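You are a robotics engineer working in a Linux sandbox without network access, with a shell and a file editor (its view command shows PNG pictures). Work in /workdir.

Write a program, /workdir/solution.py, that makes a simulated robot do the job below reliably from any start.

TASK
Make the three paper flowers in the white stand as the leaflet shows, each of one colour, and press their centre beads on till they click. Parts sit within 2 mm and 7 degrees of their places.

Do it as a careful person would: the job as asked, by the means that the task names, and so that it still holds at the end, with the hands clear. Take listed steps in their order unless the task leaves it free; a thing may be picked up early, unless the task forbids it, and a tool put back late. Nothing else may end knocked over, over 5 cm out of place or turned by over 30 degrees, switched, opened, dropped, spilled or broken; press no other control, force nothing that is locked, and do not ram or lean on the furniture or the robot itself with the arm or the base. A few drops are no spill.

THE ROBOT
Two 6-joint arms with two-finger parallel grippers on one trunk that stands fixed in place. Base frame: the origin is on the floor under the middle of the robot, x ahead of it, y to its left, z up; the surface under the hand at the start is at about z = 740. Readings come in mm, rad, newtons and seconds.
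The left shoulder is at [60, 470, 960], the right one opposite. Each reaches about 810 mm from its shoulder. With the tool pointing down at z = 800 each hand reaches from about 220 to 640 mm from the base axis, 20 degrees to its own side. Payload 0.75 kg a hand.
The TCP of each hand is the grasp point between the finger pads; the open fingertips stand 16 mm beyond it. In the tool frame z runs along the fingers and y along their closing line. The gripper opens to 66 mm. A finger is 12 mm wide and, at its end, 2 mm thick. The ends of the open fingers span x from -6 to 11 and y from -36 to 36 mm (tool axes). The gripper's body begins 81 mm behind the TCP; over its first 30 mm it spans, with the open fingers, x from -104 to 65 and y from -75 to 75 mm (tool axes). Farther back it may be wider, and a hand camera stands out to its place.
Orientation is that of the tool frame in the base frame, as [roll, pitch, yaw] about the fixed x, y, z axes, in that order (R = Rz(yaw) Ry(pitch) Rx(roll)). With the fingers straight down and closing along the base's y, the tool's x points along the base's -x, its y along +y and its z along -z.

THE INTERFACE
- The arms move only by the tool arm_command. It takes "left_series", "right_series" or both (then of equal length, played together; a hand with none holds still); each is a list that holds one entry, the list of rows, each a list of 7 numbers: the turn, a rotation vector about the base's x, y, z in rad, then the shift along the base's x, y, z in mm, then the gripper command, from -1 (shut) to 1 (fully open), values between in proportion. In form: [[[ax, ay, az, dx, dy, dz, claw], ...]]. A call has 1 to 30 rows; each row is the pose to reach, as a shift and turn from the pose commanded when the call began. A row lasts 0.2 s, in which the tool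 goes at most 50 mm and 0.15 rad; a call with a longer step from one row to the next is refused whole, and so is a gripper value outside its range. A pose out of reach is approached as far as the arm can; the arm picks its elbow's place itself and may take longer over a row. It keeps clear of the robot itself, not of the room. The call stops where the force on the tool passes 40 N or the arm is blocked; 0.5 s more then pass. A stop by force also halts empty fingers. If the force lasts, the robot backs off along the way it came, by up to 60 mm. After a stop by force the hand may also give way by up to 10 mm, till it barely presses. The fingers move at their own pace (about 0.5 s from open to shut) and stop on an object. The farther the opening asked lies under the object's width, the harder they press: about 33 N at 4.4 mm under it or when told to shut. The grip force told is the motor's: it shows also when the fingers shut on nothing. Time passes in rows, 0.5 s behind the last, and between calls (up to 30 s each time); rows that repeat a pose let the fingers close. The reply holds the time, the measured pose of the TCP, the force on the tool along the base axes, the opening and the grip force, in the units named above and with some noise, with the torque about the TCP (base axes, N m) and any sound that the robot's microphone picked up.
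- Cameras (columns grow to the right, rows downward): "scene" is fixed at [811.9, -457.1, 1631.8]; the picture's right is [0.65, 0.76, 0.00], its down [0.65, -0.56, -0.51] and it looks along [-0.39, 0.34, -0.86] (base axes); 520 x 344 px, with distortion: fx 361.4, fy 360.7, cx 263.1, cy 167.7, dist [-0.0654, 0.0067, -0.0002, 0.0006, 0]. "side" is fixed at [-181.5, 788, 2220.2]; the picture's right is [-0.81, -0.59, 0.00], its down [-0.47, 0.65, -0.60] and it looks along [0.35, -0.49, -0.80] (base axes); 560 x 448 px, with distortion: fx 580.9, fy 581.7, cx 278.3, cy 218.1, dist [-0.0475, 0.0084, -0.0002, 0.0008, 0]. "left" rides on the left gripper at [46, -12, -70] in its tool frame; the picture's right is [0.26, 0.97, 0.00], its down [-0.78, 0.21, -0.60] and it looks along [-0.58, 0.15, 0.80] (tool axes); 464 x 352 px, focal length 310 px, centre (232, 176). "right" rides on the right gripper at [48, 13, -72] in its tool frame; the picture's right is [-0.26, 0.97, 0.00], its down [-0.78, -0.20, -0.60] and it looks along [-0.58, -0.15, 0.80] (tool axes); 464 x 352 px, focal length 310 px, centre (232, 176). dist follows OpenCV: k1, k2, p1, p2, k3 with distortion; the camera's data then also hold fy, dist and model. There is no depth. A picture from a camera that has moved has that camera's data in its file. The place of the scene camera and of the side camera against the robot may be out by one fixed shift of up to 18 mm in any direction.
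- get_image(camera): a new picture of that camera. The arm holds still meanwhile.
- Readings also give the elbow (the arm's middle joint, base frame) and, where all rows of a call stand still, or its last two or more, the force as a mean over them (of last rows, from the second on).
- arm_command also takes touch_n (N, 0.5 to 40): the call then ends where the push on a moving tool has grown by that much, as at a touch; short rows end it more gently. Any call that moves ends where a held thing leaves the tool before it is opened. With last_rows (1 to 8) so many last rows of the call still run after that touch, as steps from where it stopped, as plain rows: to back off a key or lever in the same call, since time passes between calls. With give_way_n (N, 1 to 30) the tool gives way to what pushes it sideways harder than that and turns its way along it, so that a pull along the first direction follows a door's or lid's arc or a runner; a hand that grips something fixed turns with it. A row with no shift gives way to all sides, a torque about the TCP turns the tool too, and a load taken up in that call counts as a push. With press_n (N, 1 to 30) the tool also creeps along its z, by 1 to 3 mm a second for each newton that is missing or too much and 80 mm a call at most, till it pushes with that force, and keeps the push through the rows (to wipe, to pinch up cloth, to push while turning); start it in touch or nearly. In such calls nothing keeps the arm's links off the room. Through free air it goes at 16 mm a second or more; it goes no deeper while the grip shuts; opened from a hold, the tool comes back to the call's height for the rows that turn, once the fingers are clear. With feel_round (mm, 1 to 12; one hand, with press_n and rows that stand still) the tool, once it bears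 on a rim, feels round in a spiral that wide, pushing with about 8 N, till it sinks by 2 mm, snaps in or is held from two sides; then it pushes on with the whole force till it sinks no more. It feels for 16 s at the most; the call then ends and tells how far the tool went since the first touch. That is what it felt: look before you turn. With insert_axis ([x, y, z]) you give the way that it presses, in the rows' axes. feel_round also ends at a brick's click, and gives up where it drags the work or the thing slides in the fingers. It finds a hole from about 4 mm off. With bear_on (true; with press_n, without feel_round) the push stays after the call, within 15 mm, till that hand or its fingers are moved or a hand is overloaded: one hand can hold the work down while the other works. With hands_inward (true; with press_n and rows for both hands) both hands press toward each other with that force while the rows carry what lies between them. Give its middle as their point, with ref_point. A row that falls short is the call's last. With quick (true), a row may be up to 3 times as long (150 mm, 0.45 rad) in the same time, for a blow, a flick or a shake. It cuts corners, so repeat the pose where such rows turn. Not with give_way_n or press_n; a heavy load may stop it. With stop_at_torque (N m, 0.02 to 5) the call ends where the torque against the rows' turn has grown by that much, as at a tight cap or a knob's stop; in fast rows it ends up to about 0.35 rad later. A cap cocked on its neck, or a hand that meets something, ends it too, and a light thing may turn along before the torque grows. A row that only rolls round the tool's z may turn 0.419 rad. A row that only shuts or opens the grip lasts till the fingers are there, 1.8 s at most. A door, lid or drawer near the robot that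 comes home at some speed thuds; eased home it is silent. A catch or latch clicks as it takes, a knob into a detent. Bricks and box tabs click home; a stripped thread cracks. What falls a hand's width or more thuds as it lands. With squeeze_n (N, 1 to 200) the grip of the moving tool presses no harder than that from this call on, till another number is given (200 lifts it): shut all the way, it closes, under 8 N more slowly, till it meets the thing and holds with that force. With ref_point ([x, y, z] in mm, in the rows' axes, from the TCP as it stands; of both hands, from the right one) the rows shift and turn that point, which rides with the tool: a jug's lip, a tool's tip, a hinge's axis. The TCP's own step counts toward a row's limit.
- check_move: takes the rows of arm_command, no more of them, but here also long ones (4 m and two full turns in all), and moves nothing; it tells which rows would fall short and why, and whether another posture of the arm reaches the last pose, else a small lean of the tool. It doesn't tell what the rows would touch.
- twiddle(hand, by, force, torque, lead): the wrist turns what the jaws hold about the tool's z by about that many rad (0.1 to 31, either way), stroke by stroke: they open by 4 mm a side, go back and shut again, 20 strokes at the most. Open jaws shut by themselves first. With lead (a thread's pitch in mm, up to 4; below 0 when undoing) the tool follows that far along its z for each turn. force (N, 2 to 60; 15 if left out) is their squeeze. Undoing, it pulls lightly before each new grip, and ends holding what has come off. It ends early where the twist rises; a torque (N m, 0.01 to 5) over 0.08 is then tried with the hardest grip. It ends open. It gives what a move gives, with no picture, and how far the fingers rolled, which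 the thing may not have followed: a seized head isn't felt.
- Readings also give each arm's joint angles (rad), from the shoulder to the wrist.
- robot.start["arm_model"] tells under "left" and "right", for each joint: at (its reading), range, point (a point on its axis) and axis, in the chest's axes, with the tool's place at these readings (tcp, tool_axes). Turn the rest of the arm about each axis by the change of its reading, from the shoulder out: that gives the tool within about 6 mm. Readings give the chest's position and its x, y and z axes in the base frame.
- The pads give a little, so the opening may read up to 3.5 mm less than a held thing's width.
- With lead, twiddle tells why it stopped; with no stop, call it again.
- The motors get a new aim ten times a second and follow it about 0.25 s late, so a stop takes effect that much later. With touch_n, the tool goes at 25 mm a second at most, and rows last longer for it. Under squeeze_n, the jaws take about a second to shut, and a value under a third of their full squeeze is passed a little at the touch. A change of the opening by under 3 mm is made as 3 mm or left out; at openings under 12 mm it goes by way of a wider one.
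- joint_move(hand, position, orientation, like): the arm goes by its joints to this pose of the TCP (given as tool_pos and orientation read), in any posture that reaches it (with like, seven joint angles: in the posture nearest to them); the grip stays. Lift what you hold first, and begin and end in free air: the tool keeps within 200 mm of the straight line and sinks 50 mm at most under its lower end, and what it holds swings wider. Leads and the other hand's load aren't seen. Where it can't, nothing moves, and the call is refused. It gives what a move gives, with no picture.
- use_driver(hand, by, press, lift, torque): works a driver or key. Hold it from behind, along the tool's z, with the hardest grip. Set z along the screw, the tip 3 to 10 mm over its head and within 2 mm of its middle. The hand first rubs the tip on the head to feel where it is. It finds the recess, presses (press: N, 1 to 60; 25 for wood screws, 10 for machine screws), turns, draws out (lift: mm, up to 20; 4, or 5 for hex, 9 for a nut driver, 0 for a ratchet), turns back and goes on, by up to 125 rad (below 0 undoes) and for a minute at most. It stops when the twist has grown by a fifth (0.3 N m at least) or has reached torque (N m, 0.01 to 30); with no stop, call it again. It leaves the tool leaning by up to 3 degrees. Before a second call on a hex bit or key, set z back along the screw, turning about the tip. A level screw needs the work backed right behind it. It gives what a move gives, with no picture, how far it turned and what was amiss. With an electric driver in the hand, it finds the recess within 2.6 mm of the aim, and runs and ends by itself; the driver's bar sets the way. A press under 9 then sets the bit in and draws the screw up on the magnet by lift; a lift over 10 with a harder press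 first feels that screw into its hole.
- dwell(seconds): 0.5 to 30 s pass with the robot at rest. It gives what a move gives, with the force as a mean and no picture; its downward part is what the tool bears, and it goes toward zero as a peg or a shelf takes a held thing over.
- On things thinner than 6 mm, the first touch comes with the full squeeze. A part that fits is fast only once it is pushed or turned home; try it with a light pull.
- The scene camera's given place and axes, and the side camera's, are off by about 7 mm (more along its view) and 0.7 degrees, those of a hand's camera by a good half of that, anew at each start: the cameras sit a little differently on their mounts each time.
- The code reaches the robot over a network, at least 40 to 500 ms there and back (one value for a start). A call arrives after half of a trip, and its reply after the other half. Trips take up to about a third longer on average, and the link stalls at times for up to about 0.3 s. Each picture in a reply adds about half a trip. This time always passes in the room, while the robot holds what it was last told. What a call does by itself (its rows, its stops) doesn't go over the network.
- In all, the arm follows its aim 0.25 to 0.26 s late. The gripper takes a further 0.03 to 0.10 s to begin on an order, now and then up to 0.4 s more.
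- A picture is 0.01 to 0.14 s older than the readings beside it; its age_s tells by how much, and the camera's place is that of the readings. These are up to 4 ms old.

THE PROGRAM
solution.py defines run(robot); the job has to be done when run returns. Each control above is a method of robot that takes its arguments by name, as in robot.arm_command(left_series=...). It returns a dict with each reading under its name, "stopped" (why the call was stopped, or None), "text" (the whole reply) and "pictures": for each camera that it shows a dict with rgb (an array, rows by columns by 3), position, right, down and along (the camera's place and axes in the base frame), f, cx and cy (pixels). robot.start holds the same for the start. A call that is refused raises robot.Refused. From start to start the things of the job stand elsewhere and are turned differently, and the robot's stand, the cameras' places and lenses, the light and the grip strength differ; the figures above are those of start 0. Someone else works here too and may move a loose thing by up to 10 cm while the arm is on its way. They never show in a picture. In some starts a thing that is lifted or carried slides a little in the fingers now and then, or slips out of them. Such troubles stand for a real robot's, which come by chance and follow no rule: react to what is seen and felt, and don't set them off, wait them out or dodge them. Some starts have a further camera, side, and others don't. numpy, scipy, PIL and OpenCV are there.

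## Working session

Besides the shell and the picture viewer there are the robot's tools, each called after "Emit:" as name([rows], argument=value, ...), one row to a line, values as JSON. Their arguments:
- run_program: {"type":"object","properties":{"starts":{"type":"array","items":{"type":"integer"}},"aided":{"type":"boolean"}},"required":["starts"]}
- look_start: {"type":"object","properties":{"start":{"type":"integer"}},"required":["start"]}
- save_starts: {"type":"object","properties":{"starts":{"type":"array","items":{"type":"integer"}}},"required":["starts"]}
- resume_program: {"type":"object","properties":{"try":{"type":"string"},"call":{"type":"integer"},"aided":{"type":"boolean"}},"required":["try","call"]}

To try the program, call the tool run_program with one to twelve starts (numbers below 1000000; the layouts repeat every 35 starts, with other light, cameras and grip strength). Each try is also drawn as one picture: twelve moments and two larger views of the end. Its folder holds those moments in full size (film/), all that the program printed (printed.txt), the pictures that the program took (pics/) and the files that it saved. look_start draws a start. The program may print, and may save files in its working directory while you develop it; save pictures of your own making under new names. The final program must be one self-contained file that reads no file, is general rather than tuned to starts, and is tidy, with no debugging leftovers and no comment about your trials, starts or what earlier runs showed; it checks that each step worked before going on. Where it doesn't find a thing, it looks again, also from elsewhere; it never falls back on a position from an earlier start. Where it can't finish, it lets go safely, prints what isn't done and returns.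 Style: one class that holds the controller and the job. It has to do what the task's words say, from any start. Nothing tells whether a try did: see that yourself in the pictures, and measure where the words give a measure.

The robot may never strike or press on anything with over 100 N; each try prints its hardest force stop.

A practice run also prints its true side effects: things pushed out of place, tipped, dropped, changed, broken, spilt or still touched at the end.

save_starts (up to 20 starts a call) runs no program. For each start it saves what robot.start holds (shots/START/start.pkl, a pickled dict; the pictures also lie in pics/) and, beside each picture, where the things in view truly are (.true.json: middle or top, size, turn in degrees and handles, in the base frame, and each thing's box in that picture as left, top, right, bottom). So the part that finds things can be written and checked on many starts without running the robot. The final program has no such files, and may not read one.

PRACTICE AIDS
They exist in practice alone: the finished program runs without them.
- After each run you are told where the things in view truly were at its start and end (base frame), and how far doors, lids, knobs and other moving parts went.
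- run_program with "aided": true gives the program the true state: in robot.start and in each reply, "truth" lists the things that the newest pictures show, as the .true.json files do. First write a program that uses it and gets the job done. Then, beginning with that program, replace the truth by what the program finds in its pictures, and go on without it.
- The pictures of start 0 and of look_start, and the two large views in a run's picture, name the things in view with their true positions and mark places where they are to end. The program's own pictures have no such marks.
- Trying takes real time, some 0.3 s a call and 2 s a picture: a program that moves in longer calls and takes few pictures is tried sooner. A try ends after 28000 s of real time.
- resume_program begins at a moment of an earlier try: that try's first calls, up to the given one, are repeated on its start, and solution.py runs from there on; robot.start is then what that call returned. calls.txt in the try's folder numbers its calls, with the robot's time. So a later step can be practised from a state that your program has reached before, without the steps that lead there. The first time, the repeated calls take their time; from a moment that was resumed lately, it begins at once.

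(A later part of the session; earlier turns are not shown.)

Emit:
run_program(starts=[36,37,38,39])

```text
start 36: the program ran to its end; ended at 1878 s after 1159 calls; force stops 0; side effects: none; picture: runs/030_start36/film.png
truly, at the start (base frame, mm): white flower stand middle [431.0, 81.0, 763.0], turned -89.0 degrees; moss card middle [332.0, -200.0, 757.0], turned -90.0 degrees; flower stem middle [535.0, -285.0, 811.0], turned -90.0 degrees; leaf collar middle [533.0, -50.0, 744.0], turned -22.0 degrees; large petal cup middle [440.0, 350.0, 754.0], turned -90.0 degrees; middle petal cup middle [351.0, 467.0, 754.0], turned -50.0 degrees; small petal cup middle [729.0, 389.0, 746.0], turned -27.0 degrees; flower stem middle [465.0, -285.0, 811.0], turned -90.0 degrees; leaf collar middle [475.0, -137.0, 752.0], turned -176.0 degrees; large petal cup middle [528.0, 432.0, 754.0], turned -79.0 degrees; middle petal cup middle [475.0, 263.0, 754.0], turned 32.0 degrees; small petal cup middle [352.0, 350.0, 754.0], turned -45.0 degrees; flower stem middle [395.0, -285.0, 811.0], turned -90.0 degrees; leaf collar middle [294.0, -11.0, 744.0], turned 136.0 degrees; large petal cup middle [311.0, 220.0, 753.0], turned 37.0 degrees; middle petal cup middle [528.0, 350.0, 754.0], turned -51.0 degrees
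truly, at the end (base frame, mm): white flower stand middle [431.0, 81.0, 763.0], turned -89.0 degrees; moss card middle [432.0, 81.0, 785.0], turned 91.0 degrees; flower stem middle [431.0, 81.0, 829.0], turned -13.0 degrees; leaf collar middle [431.0, 81.0, 870.0], turned 120.0 degrees; large petal cup middle [428.0, 151.0, 863.0], turned -29.0 degrees; middle petal cup middle [414.0, 150.0, 870.0], turned 81.0 degrees; small petal cup middle [729.0, 389.0, 746.0], turned -27.0 degrees; flower stem middle [432.0, 11.0, 811.0], turned -23.0 degrees; leaf collar middle [432.0, 11.0, 852.0], turned -127.0 degrees; large petal cup middle [431.0, 81.0, 879.0], turned -91.0 degrees; middle petal cup middle [432.0, 81.0, 882.0], turned 120.0 degrees; small petal cup middle [432.0, 82.0, 885.0], turned 30.0 degrees; flower stem middle [430.0, 152.0, 811.0], turned 16.0 degrees; leaf collar middle [430.0, 151.0, 852.0], turned -179.0 degrees; large petal cup middle [432.0, 10.0, 861.0], turned 83.0 degrees; middle petal cup middle [432.0, 11.0, 864.0], turned 114.0 degrees
Trouble: a pink middle cup isn't seen.
Trouble: the purple flower wasn't straight and fast.
Trouble: the purple flower wasn't straight and fast.
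calls 1159 pics 365 clock 1878.1 real s 3682 cpu 129
Not done: the middle cup of the pink flower.

start 37: the program ran to its end; ended at 1172 s after 602 calls; force stops 0; side effects: none; picture: runs/030_start37/film.png
truly, at the start (base frame, mm): white flower stand middle [378.0, -76.0, 763.0], turned 171.0 degrees; moss card middle [332.0, -350.0, 757.0], turned -90.0 degrees; flower stem middle [535.0, -435.0, 811.0], turned -90.0 degrees; leaf collar middle [664.0, -347.0, 744.0], turned -15.0 degrees; large petal cup middle [480.0, 98.0, 754.0], turned -105.0 degrees; middle petal cup middle [305.0, 300.0, 754.0], turned -21.0 degrees; small petal cup middle [574.0, 51.0, 746.0], turned 31.0 degrees; flower stem middle [465.0, -435.0, 811.0], turned -90.0 degrees; leaf collar middle [546.0, -165.0, 744.0], turned -177.0 degrees; large petal cup middle [528.0, 282.0, 754.0], turned -79.0 degrees; middle petal cup middle [338.0, 130.0, 755.0], turned 53.0 degrees; small petal cup middle [352.0, 200.0, 754.0], turned -45.0 degrees; flower stem middle [395.0, -435.0, 811.0], turned -90.0 degrees; leaf collar middle [395.0, -350.0, 752.0], turned -90.0 degrees; large petal cup middle [320.0, 33.0, 746.0], turned 115.0 degrees; middle petal cup middle [528.0, 200.0, 754.0], turned -51.0 degrees
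truly, at the end (base frame, mm): white flower stand middle [378.0, -75.0, 763.0], turned 171.0 degrees; moss card middle [378.0, -75.0, 785.0], turned -10.0 degrees; flower stem middle [378.0, -75.0, 829.0], turned -58.0 degrees; leaf collar middle [664.0, -347.0, 744.0], turned -15.0 degrees; large petal cup middle [480.0, 98.0, 754.0], turned -105.0 degrees; middle petal cup middle [305.0, 300.0, 754.0], turned -21.0 degrees; small petal cup middle [574.0, 51.0, 746.0], turned 31.0 degrees; flower stem middle [447.0, -87.0, 811.0], turned -68.0 degrees; leaf collar middle [546.0, -165.0, 744.0], turned -177.0 degrees; large petal cup middle [378.0, -75.0, 879.0], turned 169.0 degrees; middle petal cup middle [378.0, -75.0, 882.0], turned -162.0 degrees; small petal cup middle [378.0, -75.0, 885.0], turned 108.0 degrees; flower stem middle [310.0, -64.0, 811.0], turned 140.0 degrees; leaf collar middle [379.0, -75.0, 870.0], turned -162.0 degrees; large petal cup middle [320.0, 33.0, 746.0], turned 115.0 degrees; middle petal cup middle [528.0, 200.0, 754.0], turned -51.0 degrees
Trouble: the fingers don't get round the collar.
Trouble: the fingers don't get round the collar.
Trouble: the fingers missed the collar.
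calls 602 pics 151 clock 1171.5 real s 2116 cpu 106
Not done: the collar of the pink flower.

start 38: the program ran to its end; ended at 2050 s after 1097 calls; force stops 0; side effects: none; picture: runs/030_start38/film.png
truly, at the start (base frame, mm): white flower stand middle [483.0, 3.0, 763.0], turned 164.0 degrees; moss card middle [352.0, -304.0, 757.0], turned -90.0 degrees; flower stem middle [555.0, -389.0, 811.0], turned -90.0 degrees; leaf collar middle [588.0, -331.0, 752.0], turned 25.0 degrees; large petal cup middle [490.0, 250.0, 754.0], turned -90.0 degrees; middle petal cup middle [402.0, 332.0, 754.0], turned -73.0 degrees; small petal cup middle [705.0, 290.0, 746.0], turned 87.0 degrees; flower stem middle [485.0, -389.0, 811.0], turned -90.0 degrees; leaf collar middle [369.0, -133.0, 744.0], turned -156.0 degrees; large petal cup middle [629.0, 334.0, 754.0], turned 78.0 degrees; middle petal cup middle [490.0, 168.0, 754.0], turned -62.0 degrees; small petal cup middle [402.0, 250.0, 754.0], turned -45.0 degrees; flower stem middle [415.0, -389.0, 811.0], turned -90.0 degrees; leaf collar middle [477.0, -285.0, 752.0], turned -17.0 degrees; large petal cup middle [402.0, 168.0, 754.0], turned -68.0 degrees; middle petal cup middle [578.0, 250.0, 754.0], turned -51.0 degrees
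truly, at the end (base frame, mm): white flower stand middle [483.0, 4.0, 763.0], turned 164.0 degrees; moss card middle [484.0, 4.0, 785.0], turned -16.0 degrees; flower stem middle [439.0, -52.0, 780.0], turned -62.0 degrees; leaf collar middle [415.0, 23.0, 852.0], turned -152.0 degrees; large petal cup middle [415.0, 23.0, 861.0], turned -71.0 degrees; middle petal cup middle [415.0, 23.0, 864.0], turned -165.0 degrees; small petal cup middle [416.0, 23.0, 867.0], turned 40.0 degrees; flower stem middle [550.0, -16.0, 811.0], turned 76.0 degrees; leaf collar middle [551.0, -16.0, 852.0], turned 155.0 degrees; large petal cup middle [397.0, -81.0, 765.0], turned 115.0 degrees; middle petal cup middle [367.0, -62.0, 746.0], turned 174.0 degrees; small petal cup middle [570.0, -102.0, 746.0], turned 114.0 degrees; flower stem middle [416.0, 23.0, 811.0], turned 3.0 degrees; leaf collar middle [406.0, -76.0, 769.0], turned 100.0 degrees; large petal cup middle [551.0, -16.0, 861.0], turned 80.0 degrees; middle petal cup middle [419.0, -207.0, 754.0], turned -111.0 degrees
Trouble: a green stem isn't seen.
Trouble: a green stem isn't seen.
Trouble: the pink flower wasn't straight and fast.
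calls 1097 pics 307 clock 2050.1 real s 4403 cpu 231
Not done: the stem of the yellow flower.

start 39: the program ran to its end; ended at 1997 s after 953 calls; force stops 0; side effects: none; picture: runs/030_start39/film.png
truly, at the start (base frame, mm): white flower stand middle [470.0, 41.0, 763.0], turned 156.0 degrees; moss card middle [382.0, -250.0, 757.0], turned -90.0 degrees; flower stem middle [585.0, -335.0, 811.0], turned -90.0 degrees; leaf collar middle [607.0, -127.0, 752.0], turned -15.0 degrees; large petal cup middle [490.0, 300.0, 754.0], turned -90.0 degrees; middle petal cup middle [353.0, 384.0, 754.0], turned -121.0 degrees; small petal cup middle [636.0, 158.0, 746.0], turned 110.0 degrees; flower stem middle [515.0, -335.0, 811.0], turned -90.0 degrees; leaf collar middle [515.0, -250.0, 752.0], turned -90.0 degrees; large petal cup middle [737.0, 345.0, 746.0], turned 153.0 degrees; middle petal cup middle [490.0, 218.0, 754.0], turned -62.0 degrees; small petal cup middle [402.0, 300.0, 754.0], turned -45.0 degrees; flower stem middle [445.0, -335.0, 811.0], turned -90.0 degrees; leaf collar middle [445.0, -250.0, 752.0], turned -90.0 degrees; large petal cup middle [389.0, 235.0, 755.0], turned 4.0 degrees; middle petal cup middle [578.0, 300.0, 754.0], turned -51.0 degrees
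truly, at the end (base frame, mm): white flower stand middle [474.0, 29.0, 763.0], turned 152.0 degrees; moss card middle [475.0, 29.0, 785.0], turned 152.0 degrees; flower stem middle [474.0, 28.0, 829.0], turned 51.0 degrees; leaf collar middle [473.0, 28.0, 870.0], turned 1.0 degrees; large petal cup middle [412.0, 62.0, 861.0], turned 33.0 degrees; middle petal cup middle [412.0, 62.0, 864.0], turned 2.0 degrees; small petal cup middle [412.0, 62.0, 867.0], turned 33.0 degrees; flower stem middle [536.0, -4.0, 811.0], turned -16.0 degrees; leaf collar middle [537.0, -3.0, 852.0], turned -143.0 degrees; large petal cup middle [473.0, 28.0, 879.0], turned 151.0 degrees; middle petal cup middle [474.0, 28.0, 882.0], turned -59.0 degrees; small petal cup middle [473.0, 28.0, 885.0], turned 153.0 degrees; flower stem middle [412.0, 62.0, 811.0], turned -13.0 degrees; leaf collar middle [412.0, 62.0, 852.0], turned 123.0 degrees; large petal cup middle [538.0, -1.0, 863.0], turned 129.0 degrees; middle petal cup middle [548.0, 9.0, 869.0], turned -44.0 degrees
Trouble: no grasp is found for a purple small cup.
Trouble: no grasp is found for a purple small cup.
Trouble: no grasp is found for a purple small cup.
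calls 953 pics 227 clock 1997.1 real s 4193 cpu 256
Not done: the small cup of the purple flower.
```

```bash
cd /workdir && python3 dev/tr.py 030 && cat dev/tr.py dev/z7.py
```

```text
36:  implausible lead right [  0.  16. -16. | 235/collar-ye collar missed pin. | 253/collar-ye collar sits badly in fingers. | 254/collar-ye put | 403/middle-pi stopped in row 5 (left hand): he | 403/middle-pi left arm stopped (stopped in row 5 (le | 403/middle-pi A middle cup has left hand. | 412/middle-pi middle cup isn't where it was. | 415/middle-pi a pink middle cup isn't seen.+ | 511/middle-pi implausible lead right [ -1.  44. -19. | 511/middle-pi a pink middle cup isn't seen.+++++++ | 1009/bead-pu put | 1030/bead-pu heard: snap | 1075/bead-ye put | 1094/bead-ye heard: snap | 1119/bead-pu purple flower wasn't straight and fast+ 

37: 155/collar-pi fingers missed collar.+ | 182/collar-pi fingers don't get round collar. | 193/collar-pi fingers missed collar.++++ | 263/collar-pi fingers don't get round collar.++ | 297/collar-pu fingers missed collar.+ | 324/collar-pu fingers don't get round collar. | 336/collar-pu fingers missed collar. | 350/collar-pu fingers don't get round collar. | 362/collar-pu fingers missed collar.+ | 389/collar-pu fingers don't get round collar.+ | 413/collar-pu fingers missed collar. | 573/bead-ye heard: snap 

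38: 75/stem-pi peck missed | 115/stem-pu implausible lead right [  5.   5.  36. | 197/collar-pu collar has slipped from fingers. | 197/collar-pu A collar has left hand. | 210/collar-pu collar isn't where it was. | 419/middle-pu heard: thud | 419/middle-pu stopped in row 6 (left hand): he | 419/middle-pu left arm stopped (stopped in row 6 (le | 419/middle-pu A middle cup has left hand. | 428/middle-pu fingers don't get round middle cup.+ | 453/middle-pu middle cup isn't where it was. | 467/middle-pu put | 472/middle-pu middle cup isn't where it was. | 487/middle-pu put | 493/middle-pu middle cup isn't where it was.+ | 499/middle-pu middle cup has slipped from fingers. | 499/middle-pu A middle cup has left hand. | 513/middle-pu middle cup has slipped from fingers. | 513/middle-pu A middle cup has left hand. | 539/middle-pu put | 557/middle-pu put | 675/bead-pi heard: snap+ | 764/bead-ye heard: pop | 764/bead-ye yellow flower wasn't straight and fast | 809/bead-ye stand has moved. | 822/bead-ye heard: thud | 822/bead-ye stand has moved. | 837/bead-ye heard: thud | 837/bead-ye stand has moved. | 849/bead-ye bead isn't in its place. | 864/small-ye small cup isn't in its place. | 876/middle-ye middle cup isn't in its place. | 888/large-ye large cup isn't in its place. | 900/collar-ye collar isn't in its place. | 912/stem-ye stem isn't in its place. | 929/stem-ye stem isn't where it was. | 932/stem-ye fingers missed stem. | 944/stem-ye stem isn't where it was.+ | 951/stem-ye fingers missed stem. | 965/stem-ye stem isn't where it was.+ | 972/stem-ye fingers missed stem. | 981/stem-ye a green stem isn't seen.+ | 1073/bead-pi pink flower wasn't straight and fast. 

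39: 53/card-No put | 158/stem-ye peck missed | 610/bead-pi heard: snap | 654/bead-pu put | 672/bead-pu heard: snap | 672/bead-pu heard: pop, thud | 720/bead-pu stand has moved. | 736/bead-pu bead isn't in its place. | 751/small-pu stand has moved.+ | 782/small-pu small cup isn't in its place. | 797/middle-pu middle cup lay askew.+ | 847/small-pu no grasp is found for a purple small c++++++ | 879/bead-ye put | 901/bead-ye put | 918/bead-ye heard: snap 

"""tr.py run-prefix [starts]: the troubles of each try, in short"""
import sys,glob,re
for d in sorted(glob.glob(f'/workdir/runs/{sys.argv[1]}_start*'),key=lambda d:int(d.split('start')[1])):
    if len(sys.argv)>2 and d.split('start')[1] not in sys.argv[2:]: continue
    out=[];last=None;step=''
    for l in open(d+'/trace.txt'):
        l=l.strip()
        if l.startswith('=='): w=l.split(); step=f'{w[2]}/{w[5]}-{w[6][:2]}'
        elif l.startswith(('Trouble','A ','peck','put down','implaus')) or re.search('heard|left the tool',l):
            t=l.replace('Trouble: ','').replace('the ','')[:38] if not l.startswith('put down') else 'put'
            t=re.sub(r'^\[\d+\] ','',t)
            if t==last and t!='put': out[-1]+='+'
            else: out.append(f'{step} {t}')
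            last=t
    print(d.split('start')[1]+':',' | '.join(out),'\n')
exec(open('/workdir/dev/off.py').read())
out=[];lab=[]
for a in sys.argv[1].split():
    st,i=a.rsplit(':',1); s=shots_of(st if '_' in st else '025_start'+st)[int(i)]
    im=bgr(s)
    if len(sys.argv)>4 and s.held: outline(im,s,SHAPES[s.held[0]],s.tool@s.held[2])
    out.append(im); lab.append(a[-9:])
mont(out,"view/a.png",int(sys.argv[2]),float(sys.argv[3]),lab)
```

```bash
cd /workdir && cat src/d_head.py src/f_move.py src/i_skills.py
```

```text
# ---------------------------------------------------------------- the job

# How far joint offsets, link lengths, base place, base tilt, camera place and camera turn may be off.
ARM_ERRORS = np.array([.015, .015, .015, .06, .04, .06, 3, 3, 4, 4, 4, .006, .006, .5, .5, .5, .004, .004, .004])
FINGERTIPS = np.array([3.6, 0.0, 16.0])
# Where each hand looks at the whole table from: x, y, z, the lean's azimuth off the radial one, its tilt (degrees).
OVERVIEW = {
    "left": ((480, 385, 1105, 15, 35), (405, 200, 1020, 20, 40), (490, 260, 980, 30, 50), (335, -80, 975, 35, 50),
             (290, 105, 1000, 110, 50), (330, 330, 960, 175, 15), (300, 425, 1075, 160, 15),
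             (465, 385, 1030, -170, 20), (480, 315, 1020, -160, 20), (445, 155, 990, -140, 15)),
    "right": ((470, -415, 1065, -20, 30), (550, -410, 1035, -15, 45), (545, -235, 1010, -25, 50),
              (385, -85, 980, -20, 50), (310, 110, 1035, -50, 50), (440, -115, 1080, -75, 30),
              (530, -300, 990, -110, 35), (370, -50, 985, -145, 5), (480, -240, 985, 200, 5), (300, -205, 1050, 150, 20)),
}
# The tool's tilts (degrees), with their costs, at which its camera looks down on a thing, or at it from the side.
DOWNWARD = {28: 0, 20: 0.05, 36: 0.05, 44: 0.25, 52: 0.5, 60: 0.9, 5: 0.5}
SIDEWAYS = {-23: 0, -13: 0.3, -31: 0.3, 76: 0, 67: 0.3}


class Florist:
    """Controls both arms and does the job. A step that goes wrong raises RuntimeError and is tried again."""

    def __init__(self, robot):
        self.robot = robot
        self.arms = {}
        for side in SIDES:
            picture = robot.start["pictures"][side]
            axes = Rotation.from_matrix(np.transpose([picture[name] for name in ("right", "down", "along")]))
            tool = forward(side, read_joints(robot.start, side))
            self.arms[side] = Record(mount=invert(tool) @ frame(picture["position"], axes.as_matrix()),
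                                     white=white_of([picture["rgb"]]), aim=tool, grip=1.0, bias=np.zeros(6),
                                     roughness=np.ones(6), synced=False, parked=False, held=None, shot=None)
            self.set_errors(side, np.zeros(len(ARM_ERRORS)), [])
        self.take_readings(robot.start)
        self.overview = []
        self.rounds = 0
        self.troubled = False
        self.boards, self.blocks, self.easel, self.plain = [], [], None, None
        self.fixtures = np.zeros((0, 4))
        self.stand = Record(kind="stand", pose=None, sure=False)
        self.flowers = [Record(colour=colour, x=x, depth=depth, lean=np.zeros(3)) for colour, x, depth in FLOWERS]
        stock = [("card", "green"), *[("stem", "green")] * 3, *[("collar", "green")] * 3,
                 *((kind, colour) for colour in COLOURS for kind in CUPS), *[("bead", "brown")] * 3]
        self.parts = [Record(kind=kind, colour=colour, pose=None, last=None, sure=False, placed=None, clicked=False)
                      for kind, colour in stock]
        leaflet = [("card", None), *((kind, flower) for kind in STACK for flower in self.flowers)]
        self.steps = [Record(kind=kind, flower=flower, patience=PATIENCE) for kind, flower in leaflet]

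    # ------------------------------------------------------------ moving

    def take_readings(self, reply):
        self.reply = reply
        for side, arm in self.arms.items():
            arm.joints, arm.opening = read_joints(reply, side), reply[side + "_grip_width"]

    def send(self, side, aims, **options):
        """Plays commanded poses, one a row."""
        arm = self.arms[side]
        arm.parked, aims = False, in_rows(arm.aim, aims)
        for first in range(0, len(aims), 21):
            batch = aims[first:first + 21]
            rows = [[*map(float, turn_between(arm.aim, aim)), *map(float, aim[:3, 3] - arm.aim[:3, 3]), arm.grip]
                    for aim in batch]
            self.take_readings(self.robot.arm_command(**{side + "_series": [rows]}, **options))
            arm.aim = batch[-1]
            if arm.held and "snap" in self.reply["text"]:
                arm.held.part.clicked = True
            if self.reply["stopped"] or "out of reach" in self.reply["text"]:
                self.guess_aim(side)
                raise RuntimeError(f"the {side} arm stopped ({self.reply['stopped'] or 'out of reach'})")

    def guess_aim(self, side):
        """Reckons from the readings what the arm has been told, where that is no longer known."""
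        arm = self.arms[side]
        arm.aim, arm.synced = forward(side, arm.joints - self.band(side, arm.joints).mean(0)), False

    def jump(self, side, aim):
        """Goes through free air to a commanded pose, which makes the arm's aim known exactly."""
        self.take_readings(self.robot.joint_move(
            hand=side, position=aim[:3, 3].tolist(), like=joint_readings(side, inverse(side, aim)),
            orientation=Rotation.from_matrix(aim[:3, :3]).as_euler("xyz").tolist()))
        self.arms[side].aim, self.arms[side].synced = aim, True

    def set_opening(self, side, opening):
        """Sets the opening that the next rows ask for."""
        self.arms[side].grip = float(np.clip(2 * opening / OPEN - 1, -1, 1))

    def band(self, side, joints):
        """The least and the most by which each joint at rest leads its command."""
        arm, (sag, friction) = self.arms[side], joint_loads(side, joints)
        return sag + arm.bias + np.outer([-1, 1], friction * arm.roughness)

    def follow(self, side, path):
        """Moves along a finely sampled path of joint readings, with the commands leading by the friction."""
        arm = self.arms[side]
        bands = np.linspace(self.band(side, path[0]), self.band(side, path[-1]), len(path) - 1)
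        lead, commands = path[0] - inverse(side, arm.aim), []
        for before, joints, band in zip(path, path[1:], bands):
            lead = np.clip(lead - 4 * (joints - before), *band)
            commands.append(joints - lead)
        aims, rows = forward(side, np.array(commands)), [arm.aim]
        for k, aim in enumerate(aims[1:]):
            left = length(aims[-1, :3, 3] - aim[:3, 3])
            if (length(aim[:3, 3] - rows[-1][:3, 3]) > min(46, 10 + 0.8 * left)
                    or length(turn_between(rows[-1], aim)) > 0.145):
                rows.append(aims[k])
        self.send(side, rows[1:] + [aims[-1]] * 2)

    def path_through(self, side, poses):
        """Joint readings from the present ones through true poses, finely sampled."""
        knots = [self.arms[side].joints, *(self.joints_for(side, pose) for pose in poses)]
        pieces = [np.linspace(a, b, int(np.abs((b - a) * [1, 1, 1, .5, .5, .4]).sum() / 0.006) + 2)[1:]
                  for a, b in zip(knots, knots[1:])]
        return np.concatenate([knots[:1], *pieces])

    def travel(self, side, pose, alone=True):
        """Takes the tool to a pose by the lowest way that has room, arriving from above."""
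        arm, other = self.arms[side], OTHER[side]
        if alone and not self.arms[other].parked:
            self.park(other)
        if not arm.synced:
            self.jump(side, arm.aim)
        start, best = self.tool_pose(side), None
        obstacles = np.r_[self.obstacles(), arm_balls(other, self.arms[other].joints)]
        opening = max(arm.opening, (arm.grip + 1) * OPEN / 2)
        enough = min(22, self.room(side, np.array([start, pose]), opening, obstacles).min() - 2)
        for height in (0, 830, 880, 930, 980, 1030):
            rise = np.arange(start[2, 3] + 25, height + 25, 25) - start[2, 3]
            fall = np.arange(pose[2, 3] + 12, max(height + 25, pose[2, 3] + 13), 25)[::-1] - pose[2, 3]
            knots = [shifted(start, up * UP) for up in rise] + [shifted(pose, up * UP) for up in fall]
            path = self.path_through(side, [within_reach(side, knot) for knot in knots] + [pose])
            poses = self.tool_pose(side, path[::5])
            away = np.minimum(*(length((poses - end)[:, :3].reshape(-1, 12) * np.tile([80, 80, 80, 1], 3))
                                for end in (start, pose)))
            spare = (self.room(side, poses, opening, obstacles) - np.minimum(enough + 0.15 * away, 25)).min()
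            if best is None or spare > best[0]:
                best = spare, path
            if spare >= 0:
                break
        print('travel', side, height, round(float(best[0]), 1), len(best[1])) if height or best[0] < 0 else None  # DEBUG
        self.follow(side, best[1])
        lead = arm.joints - inverse(side, arm.aim)
        if np.abs(lead - np.clip(lead, *self.band(side, arm.joints)))[:3].max() > 0.016:
            print('implausible lead', side, (1000 * lead).round(), (1000 * self.band(side, arm.joints)).round())  # DEBUG
            self.guess_aim(side)
            self.jump(side, arm.aim)

    def park(self, side):
        """Takes a hand out of the other's way."""
        arm = self.arms[side]
        rest = frame([290, 450 * MIRROR[side], 1080], leaning(np.pi, 0))
        if self.overview:
            self.travel(side, rest @ frame(axes=rotation(2, np.clip(arm.joints[5], -2.4, 2.4))), alone=False)
        else:
            self.jump(side, rest)
        arm.parked = True

    def best_aim(self, side, joints, aim, goal, point, seconds, force):
        """The next command that most surely brings a point of the tool to its place in the goal pose.

        Small turns only unsettle the wrist, so the command keeps its orientation if that is nearly right.
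        """
        wanted = self.joints_for(side, goal)
        band, step = self.band(side, wanted) - give_under(side, wanted, point, force), wanted - joints
        fresh = forward(side, wanted - band.mean(0) + np.clip(step / 0.004, -1, 1) * (band[1] - band[0]) / 2)
        if length(turn_between(aim, fresh)) < (0.02 if length(step) > 0.04 else 0.05):
            fresh = frame(fresh[:3, 3], aim[:3, :3])
        weights = np.array([1, 1, 0.3])
        levers = weights @ jacobian(side, wanted)[:3] ** 2
        draws = np.random.default_rng(0).normal(size=(600, 3))
        draws[0] = 0
        for spread in (3.0, 1.0, 0.3):
            tries = shifted(fresh, draws * spread * [1, 1, 1.5])
            rests, variances = after_friction(joints, inverse(side, tries), band, seconds)
            misses = apply(self.tool_pose(side, rests), point) - apply(goal, point)
            best = np.argmin(misses ** 2 @ weights + variances @ levers)
            fresh = tries[best]
        return fresh, rests[best]

    def glide(self, side, goal, point=FINGERTIPS, pace=8.0, rest=1, force=None):
        """Moves straight to a near pose, so many mm a row, and rests there for some rows.

        In free air it learns from the outcome. In touch it is given the force that the point is to exert.
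        """
        arm = self.arms[side]
        start, before = self.tool_pose(side), arm.joints
        swing = turn_between(start, goal)
        way = apply(goal, point) - apply(start, point)
        count = int(max(length(way) / pace, length(swing) / 0.08)) + 1
        joints, aims = before, [arm.aim]
        arm.bias *= 0.9 if force is None else 1.0
        for k in range(1, count + 1):
            axes = turn(swing * k / count) @ start[:3, :3]
            pose = frame(apply(start, point) + way * k / count - axes @ point, axes)
            aim, joints = self.best_aim(side, joints, aims[-1], pose, point, 1.0 + 0.2 * rest if k == count else 0.2,
                                        np.zeros(3) if force is None else force)
            aims.append(aim)
        self.send(side, aims[1:] + aims[-1:] * rest)
        if force is not None:
            return
        surprise, step = np.clip(arm.joints - joints, -0.008, 0.008), arm.joints - before
        arm.bias += 0.26 * surprise
        dragged = -np.sign(step) * (np.abs(step) > 0.003) * surprise / joint_loads(side, joints)[1]
        arm.roughness = np.clip(arm.roughness + 0.04 * dragged, 0.7, 1.4)

    def steer(self, side, goal, point=FINGERTIPS, within=(1.0, 1.0), tries=4, pace=8.0):
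        """Glides, and corrects, till the tool's point is within so many mm of its place, sideways and in height.

        Returns the miss that is left.
        """
        for k in range(tries + 1):
            miss = apply(self.tool_pose(side), point) - apply(goal, point)
            if k == tries or (length(miss[:2]) < within[0] and abs(miss[2]) < within[1]):
                return miss
            self.glide(side, goal, point, pace, rest=14 if length(miss) < 2 else 1)

    def rise(self, side, height, pace=7.0):
        self.glide(side, within_reach(side, shifted(self.tool_pose(side), height * UP), 602), pace=pace)

    def resting_parts(self, but=None):
        """The parts, save one, that have a known place and aren't in a hand."""
        skipped = [but, *(arm.held.part for arm in self.arms.values() if arm.held)]
        return [part for part in self.parts if part.pose is not None and not any(part is other for other in skipped)]

    def obstacles(self, but=None):
        """All that is known to stand on the table, as balls: x, y, z, radius."""
        things = [thing for thing in [self.stand, *self.resting_parts(but)] if thing.pose is not None]
        return np.concatenate([self.fixtures, *(as_balls(thing.kind, thing.pose) for thing in things)])

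    def room(self, side, poses, opening, obstacles, load=True):
        """For each pose, the least gap from the hand and its load to the obstacles, the boards and the robot's body."""
        held = self.arms[side].held if load else None
        corners = apply(poses, hand_corners(opening))
        gaps = [(corners[..., 2] - (BOARD_Z if load else np.minimum(self.floor_under(corners, 40), BOARD_Z))).min(-1)]
        gaps.append(body_gap(side, forward(side, self.joints_for(side, poses)), opening))
        if load:
            gaps.append(apply(poses, FINGERTIPS)[:, 2] - BOARD_Z - 4)
        wrists = apply(poses, [0, 0, -90])
        pairs = np.nonzero(cdist(wrists, obstacles[:, :3]) < 200 + obstacles[:, 3])
        local = np.einsum("nij,ni->nj", poses[pairs[0], :3, :3], obstacles[pairs[1], :3] - poses[pairs[0], :3, 3])
        near = hand_gap(local, opening)
        if held:
            shape = SHAPES[held.part.kind]
            inside = apply(invert(held.pose), local)
            beyond = np.maximum(np.abs(inside - shape.centre) - np.ptp(shape.points, axis=0) / 2, 0)
            near = np.minimum(near, length(beyond))
            gaps.append(apply(poses @ held.pose, shape.balls[:, :3])[..., 2].min(-1) - BOARD_Z - 4)
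        gaps = np.min(gaps, 0)
        np.minimum.at(gaps, pairs[0], near - obstacles[pairs[1], 3])
        return gaps

    def look(self, side):
        """A picture from the hand's camera, with the camera's true place."""
        arm, picture = self.arms[side], self.robot.get_image(camera=side)["pictures"][side]
        shot = Record(side=side, image=(picture["rgb"] / arm.white).astype(np.float32), joints=arm.joints,
                      opening=arm.opening, focal=picture["f"], centre=np.array([picture["cx"], picture["cy"]]) - 0.5,
< truncated lines 258-374 >
... held = self.arms[shot.side].held
        part, pose = held.part, shot.tool @ held.pose
        if not self.grips(shot.side):
            raise RuntimeError(f"the {NAMES[part.kind]} has slipped from the fingers")
        if part.kind == "stem":
            seen = find_held_stem(shot, pose) if held.pose[0, 2] > 0.3 else None
            print('load stem', None if seen is None else ((seen - pose)[:3, 3].round(1), np.degrees(turn_between(pose, seen)).round(1)), shot.opening)  # DEBUG
            held.pose = held.pose if seen is None else invert(shot.tool) @ seen
            return seen is not None
        view = self.alone(shot, part)
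        if shown(view, SHAPES[part.kind], pose) < 0.15:
            print('load hidden')  # DEBUG
            return False
        pose, miss = refit(part.kind, part.colour, pose, [view])
        print('load', part.kind, 'moved', (pose - shot.tool @ held.pose)[:3, 3].round(1), 'turn', np.degrees(turn_between(shot.tool @ held.pose, pose)).round(1), 'miss %.3f shown %.2f' % (miss, shown(view, SHAPES[part.kind], pose)), shot.opening)  # DEBUG
        if miss < FAIR_MISS[part.kind] + 0.1:
            held.pose = invert(shot.tool) @ pose
        return miss < FAIR_MISS[part.kind]

    def peek(self, side, pose, points, other=None):
        """A picture of some points past the hand's load, from near a pose, with little behind the load that looks like it.

        Given another picture, it is taken from a different direction than that one.
        """
        arm = self.arms[side]
        beside = self.past_load(arm.shot).clear
        shifts = np.concatenate([ring(radius, lift, count=16) for radius in range(0, 121, 8) for lift in (0, 15, 35)])
        free = grow(np.pad(beside, 1), -9)[1:-1, 1:-1]
        shifts = shifts[sample(free, self.seen_from(side, shifted(pose, shifts), points)).all(-1)]
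        poses, eye = shifted(pose, shifts), arm.model.mount[:3, 3]
        ways = unit(points.mean(0) - apply(poses, eye))
        costs = length(shifts) / 50 + 3 * length(ways[:, :2]) + 0.3 * strain(self.joints_for(side, poses), 1.0)
        for part in self.lookalikes(arm.held.part):
            pixels = self.seen_from(side, poses, as_balls(part.kind, part.pose)[:, :3])
            costs += np.minimum(0.15 * sample(grow(arm.shot.clear & ~beside, 6), pixels).sum(-1), 1.5)
        if other:
            costs -= 9 * np.minimum(length(ways - unit(points.mean(0) - other.pose[:3, 3])), 0.45)
        obstacles = self.obstacles()
        for k in np.argsort(costs)[:np.isfinite(costs).sum()]:
            if self.room(side, poses[k:k + 1], arm.opening, obstacles)[0] > 6:
                self.travel(side, poses[k])
                return self.look(side)
        return None

    def sight(self, side, pose, finder, guess, reach):
        """Finds a hole or a pin past the hand's load, and checks the load too; None if there is no view of it."""
        shot = None
        for _ in range(3):
            shot = self.peek(side, pose, guess + ring(reach, 0), shot)
            if shot is None:
                return None
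            self.fit_load(shot)
            spot = finder(self.past_load(shot), guess, reach)
            if spot is not None:
                print('sight', (spot - guess).round(1))  # DEBUG
                return spot
        self.stand.sure = False
        raise RuntimeError("the stand isn't where it was")

    def tool_for(self, side, kind, flower):
        """The tool's pose in the frame of the held part's place, chosen anew if the part has turned in the fingers."""
        held = self.arms[side].held
        goal = self.release_pose(kind, flower)
        tools, costs = self.give_costs(side, held.part, invert(held.pose)[None], goal, slack=1.0)
        costs = costs[0] + 0.1 * length(self.joints_for(side, tools[0]) - self.arms[side].joints)
        if costs.min() == np.inf:
            held.tries = TRIES_PER_GRASP
            raise RuntimeError(f"the {NAMES[kind]} sits badly in the fingers")
        return shifted(tools[0, np.argmin(costs)], -goal[:3, 3])

    def line_up(self, side, flower, finder, guess, reach, height):
        """Finds a hole or pin from a height over it; returns it and the tool's pose with the held part's foot there."""
        kind = self.arms[side].held.part.kind
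        for _ in range(2):
            planned = self.tool_for(side, kind, flower)
            guess = self.sight(side, shifted(planned, guess + height * UP), finder, guess, reach)
            if guess is None:
                raise RuntimeError(f"there is no view past the {NAMES[kind]}")
            tool = self.tool_for(side, kind, flower)
            if length(turn_between(planned, tool)) < 0.12:
                break
        return guess, shifted(tool, guess)

    def upright_at(self, side, spot):
        """The tool's pose, turned as little as can be, with the held part upright and its foot at a spot."""
        grasp = self.arms[side].held.pose
        axes = (self.tool_pose(side) @ grasp)[:3, :3]
        return frame(spot, turn(np.cross(axes[:, 2], UP)) @ axes) @ invert(grasp)

    def post_watcher(self, side, hole, tried):
        """Brings the other hand, if it can, to where it sees the held stem over a hole from a side not yet tried."""
        watcher, arm, tool = OTHER[side], self.arms[side], self.tool_pose(side)
        busy = arm_balls(side, arm.joints)
        obstacles = np.r_[self.obstacles(), busy, busy + [0, 0, 60, 0]]
        poses, costs = map(np.concatenate, zip(*(
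            self.viewpoints(watcher, hole + np.outer([0, 25, 50], UP), distance, SIDEWAYS, obstacles) for distance in (200, 260, 320))))
        ways = (hole - apply(poses, self.arms[watcher].model.mount[:3, 3])) * [1, 1, 0]
        costs += length(ways) / 100 + 8 * (unit(ways) @ unit(np.cross(tool[:3, 1], UP))) ** 2
        for part in self.lookalikes(arm.held.part):
            if part.kind == "stem" and length((part.pose[:3, 3] - hole)[:2]) < 2.5 * PITCH:
                costs += 2 * (np.abs(np.cross(unit(ways), part.pose[:3, 3] - hole)[:, 2]) < 20)
        for way in tried:
            costs += 4 * (unit(ways) @ way > 0.97)
        if not len(costs):
            return False
        tried.append(unit(ways)[np.argmin(costs)])
        print('watcher', _p(poses[np.argmin(costs)]), costs.min().round(1), ways[np.argmin(costs)].round())  # DEBUG
        self.set_opening(watcher, OPEN)
        self.travel(watcher, poses[np.argmin(costs)], alone=False)
        return True

    def watch_stem(self, side, hole):
        """Corrects the held stem's swing, which its own hand can't see; returns whether the other hand's picture showed it."""
        held, tool, shot = self.arms[side].held, self.tool_pose(side), self.look(OTHER[side])
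        pose = tool @ held.pose
        seen = find_card_hole(without(shot, apply(pose, rings((4.5, 0), (4.5, 60)))), hole, 7, 0.27)
        if seen is None:
            return False
        shot.pose = shifted(shot.pose, hole - seen)
        way = unit(np.cross(tool[:3, 1], UP))
        swing = find_swing(shot, pose, way)
        print('watch', (seen - hole).round(1), way.round(2), (pose[:3, 3] - hole).round(1))  # DEBUG
        if swing is not None:
            held.pose = invert(tool) @ frame(pose[:3, 3] + swing * way, turn(np.cross(way, UP) * swing / SHOULDER_Z) @ pose[:3, :3])
        return swing is not None

    def lower(self, side, tool, heights, contact):
        """Brings the held part down in exact steps toward a pose of the tool; under a height it may be touching.

        It gives up where the part is held up. Returns by how much the tool is still too high.
        """
        foot = self.arms[side].held.pose[:3, 3]
        for height in heights:
            if height > contact:
                self.steer(side, shifted(tool, height * UP), foot, (0.55, 1.3))
            else:
                self.glide(side, shifted(tool, height * UP), foot, force=np.zeros(3))
            place = apply(self.tool_pose(side), foot) - apply(tool, foot)
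            print('  lowered', round(height, 1), (place - height * UP).round(1))  # DEBUG
            if height <= contact and place[2] > height + 3.5:
                break
        return place[2] - heights[-1]

    def jiggle(self, side):
        """Circles and bobs the hand a little, so that a part that bears on a hole's rim finds the hole."""
        aim = self.arms[side].aim
        circle = np.r_[ring(2.5, 0, count=4), ring(4.5, 0, count=6)]
        self.send(side, [shifted(aim, shift + rise * UP) for shift in circle for rise in (4, 4, -3, -3)] + [aim])

    def went_in(self, side, left):
        """Whether the held part came down freely, without being pushed up or over in the fingers."""
        held, shot = self.arms[side].held, self.look(side)
        before = held.pose
        if not self.fit_load(shot):
            held.pose = before
        change = shot.tool @ held.pose @ invert(before) @ invert(shot.tool)
        middle = apply(shot.tool @ before, SHAPES[held.part.kind].centre)
        return left + (apply(change, middle) - middle)[2] < 3 and change[2, 2] > 0.985

    def nudge(self, spot, shift):
        """Bears lightly on a spot of a flat thing with shut fingertips, and draws it along by a small shift."""
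        corner, obstacles = np.array([-1.4, 0, 16]), self.obstacles()
        tilts = np.radians(np.repeat([20, 30, 40, 50], 24))
        poses = frame(spot, leaning(np.tile(np.arange(24) * np.pi / 12, 4), tilts)) @ frame(-corner)
        costs = np.array([self.pose_costs(side, shifted(poses, 6 * UP), 0, obstacles, 20) + tilts + 1.5 * arm.parked
                          + 0.1 * length(self.joints_for(side, poses) - arm.joints) for side, arm in self.arms.items()])
        if costs.min() == np.inf:
            raise RuntimeError("the fingertips don't reach the spot")
        hand, best = np.unravel_index(np.argmin(costs), costs.shape)
        side, pose = SIDES[hand], poses[best]
        self.set_opening(side, 0)
        self.travel(side, shifted(pose, 14 * UP))
        self.steer(side, shifted(pose, 4 * UP), corner, (2.0, 1.5), 2)
        self.glide(side, pose, corner, 3.0, force=-NUDGE * UP)
        start = self.tool_pose(side)
        for drag in (0.4, 0.7, 1.0):
            self.glide(side, shifted(start, shift), corner, 1.5, force=NUDGE * (drag * unit(shift) - UP))
            gone = apply(self.tool_pose(side), corner) - apply(start, corner)
            print('nudge', side, shift.round(1), drag, gone.round(1), (apply(start, corner) - spot).round(1))  # DEBUG
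            if gone @ unit(shift) > length(shift) - 0.7:
                break
        self.glide(side, self.tool_pose(side), corner, force=-0.5 * NUDGE * UP)
        self.glide(side, shifted(self.tool_pose(side), 10 * UP), corner, 4.0, force=np.zeros(3))

    def take_hold(self, part, pose, goal):
        """Grips a part where it lies on its pin, so that it can be brought to a goal; returns the hand."""
        table, obstacles = TWISTS[part.kind], self.obstacles()
        obstacles = obstacles[length(obstacles[:, :2] - pose[:2, 3]) > SHAPES["large"].radius + 4]
        grasps = table.symmetry @ table.poses[:, None]
        costs = np.array([sum(self.pose_costs(side, end @ grasps, table.gape, obstacles, 35) for end in (pose, goal))
                          + table.costs[:, None] + 0.1 * length(self.joints_for(side, pose @ grasps) - arm.joints)
                          + 1.5 * arm.parked for side, arm in self.arms.items()])
        if costs.min() == np.inf:
            raise RuntimeError(f"no grasp is found to turn the {NAMES[part.kind]}")
        hand, *best = np.unravel_index(np.argmin(costs), costs.shape)
        side, grasp = SIDES[hand], grasps[tuple(best)]
        self.set_opening(side, max(table.gape, 45))
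        self.travel(side, shifted(pose @ grasp, 40 * UP))
        shot, tip = self.look(side), apply(pose, (STEM - STACK[part.kind][0]) * UP)
        if part.kind == "bead":
            pose = fit(SHAPES["bead"], ["brown"], pose, [shot], (3, 1e-3, 1e-4, 1e-4), (3, 1.5, 0, 0))[0]
        elif (top := find_pin(shot, tip, 5)) is not None:
            pose = shifted(pose, top - tip)
        self.set_opening(side, table.gape)
        for height, within in ((15, (1.0, 2.0)), (8, (0.7, 1.5)), (0, (1.0, 0.9))):
            miss = self.steer(side, shifted(pose @ grasp, height * UP), within=within, tries=3, pace=5.0)
        print('take hold', part.kind, side, miss.round(1))  # DEBUG
        self.shut(side, table.squeeze)
        self.arms[side].held = Record(part=part, pose=invert(self.tool_pose(side)) @ pose, width=table.width)
        return side

    def put_down(self, side, flower):
        """Sets the held part down on the bare table, at the rest from which it gets on best."""
        held = self.arms[side].held
        part, best = held.part, Record(cost=np.inf)
        for detours in ([held.detours] if held.detours else []) + [None]:
            detours = detours or self.detours(part, flower, part.kind in ROUND)
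            for rest, onward in zip(detours.rests, np.minimum(detours.onward, 50)):
                tools, costs = self.give_costs(side, part, invert(held.pose)[None], *release_at(part, rest), 0.4, 8)
                if costs.min() + onward < best.cost:
                    best = Record(cost=costs.min() + onward, rest=rest, tool=tools[0, np.argmin(costs)])
            if best.cost < np.inf:
                break
        else:
            raise RuntimeError(f"there is no room to put the {NAMES[part.kind]} down")
        print('put down', _p(best.rest), _p(best.tool), round(best.cost, 1))  # DEBUG
        for each in self.flowers:
            if np.allclose(best.rest, self.seat("stem", each)):
                self.plant(side, each)
                part.sure = True
                return
        self.travel(side, shifted(best.tool, 16 * UP))
        self.steer(side, shifted(best.tool, 5 * UP), within=(3.0, 1.5), tries=2)
        self.steer(side, best.tool, within=(3.0, 1.0), tries=2, pace=3.0)
        part.sure = part.kind not in ROUND and not upturned(part)
        self.let_go(side, best.rest)
        self.rise(side, 35)

    def back_off(self):
        """After a mishap: lifts the working hand clear, and finds out whether it still holds its part."""
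        for side, arm in self.arms.items():
            if arm.parked or not self.overview:
                continue
            if self.tool_pose(side)[2, 3] < 940:
                self.rise(side, 35)
            if arm.held:
                self.shut(side, GRASPS[arm.held.part.kind].squeeze)
            if arm.held and not self.grips(side):
                part, place = arm.held.part, apply(self.tool_pose(side) @ arm.held.pose, SHAPES[arm.held.part.kind].centre)
                print(f"A {NAMES[part.kind]} has left the hand.")
                self.let_go(side, None)
                part.sure, part.last = False, np.r_[place[:2], self.floor_under(place) + 8]
```

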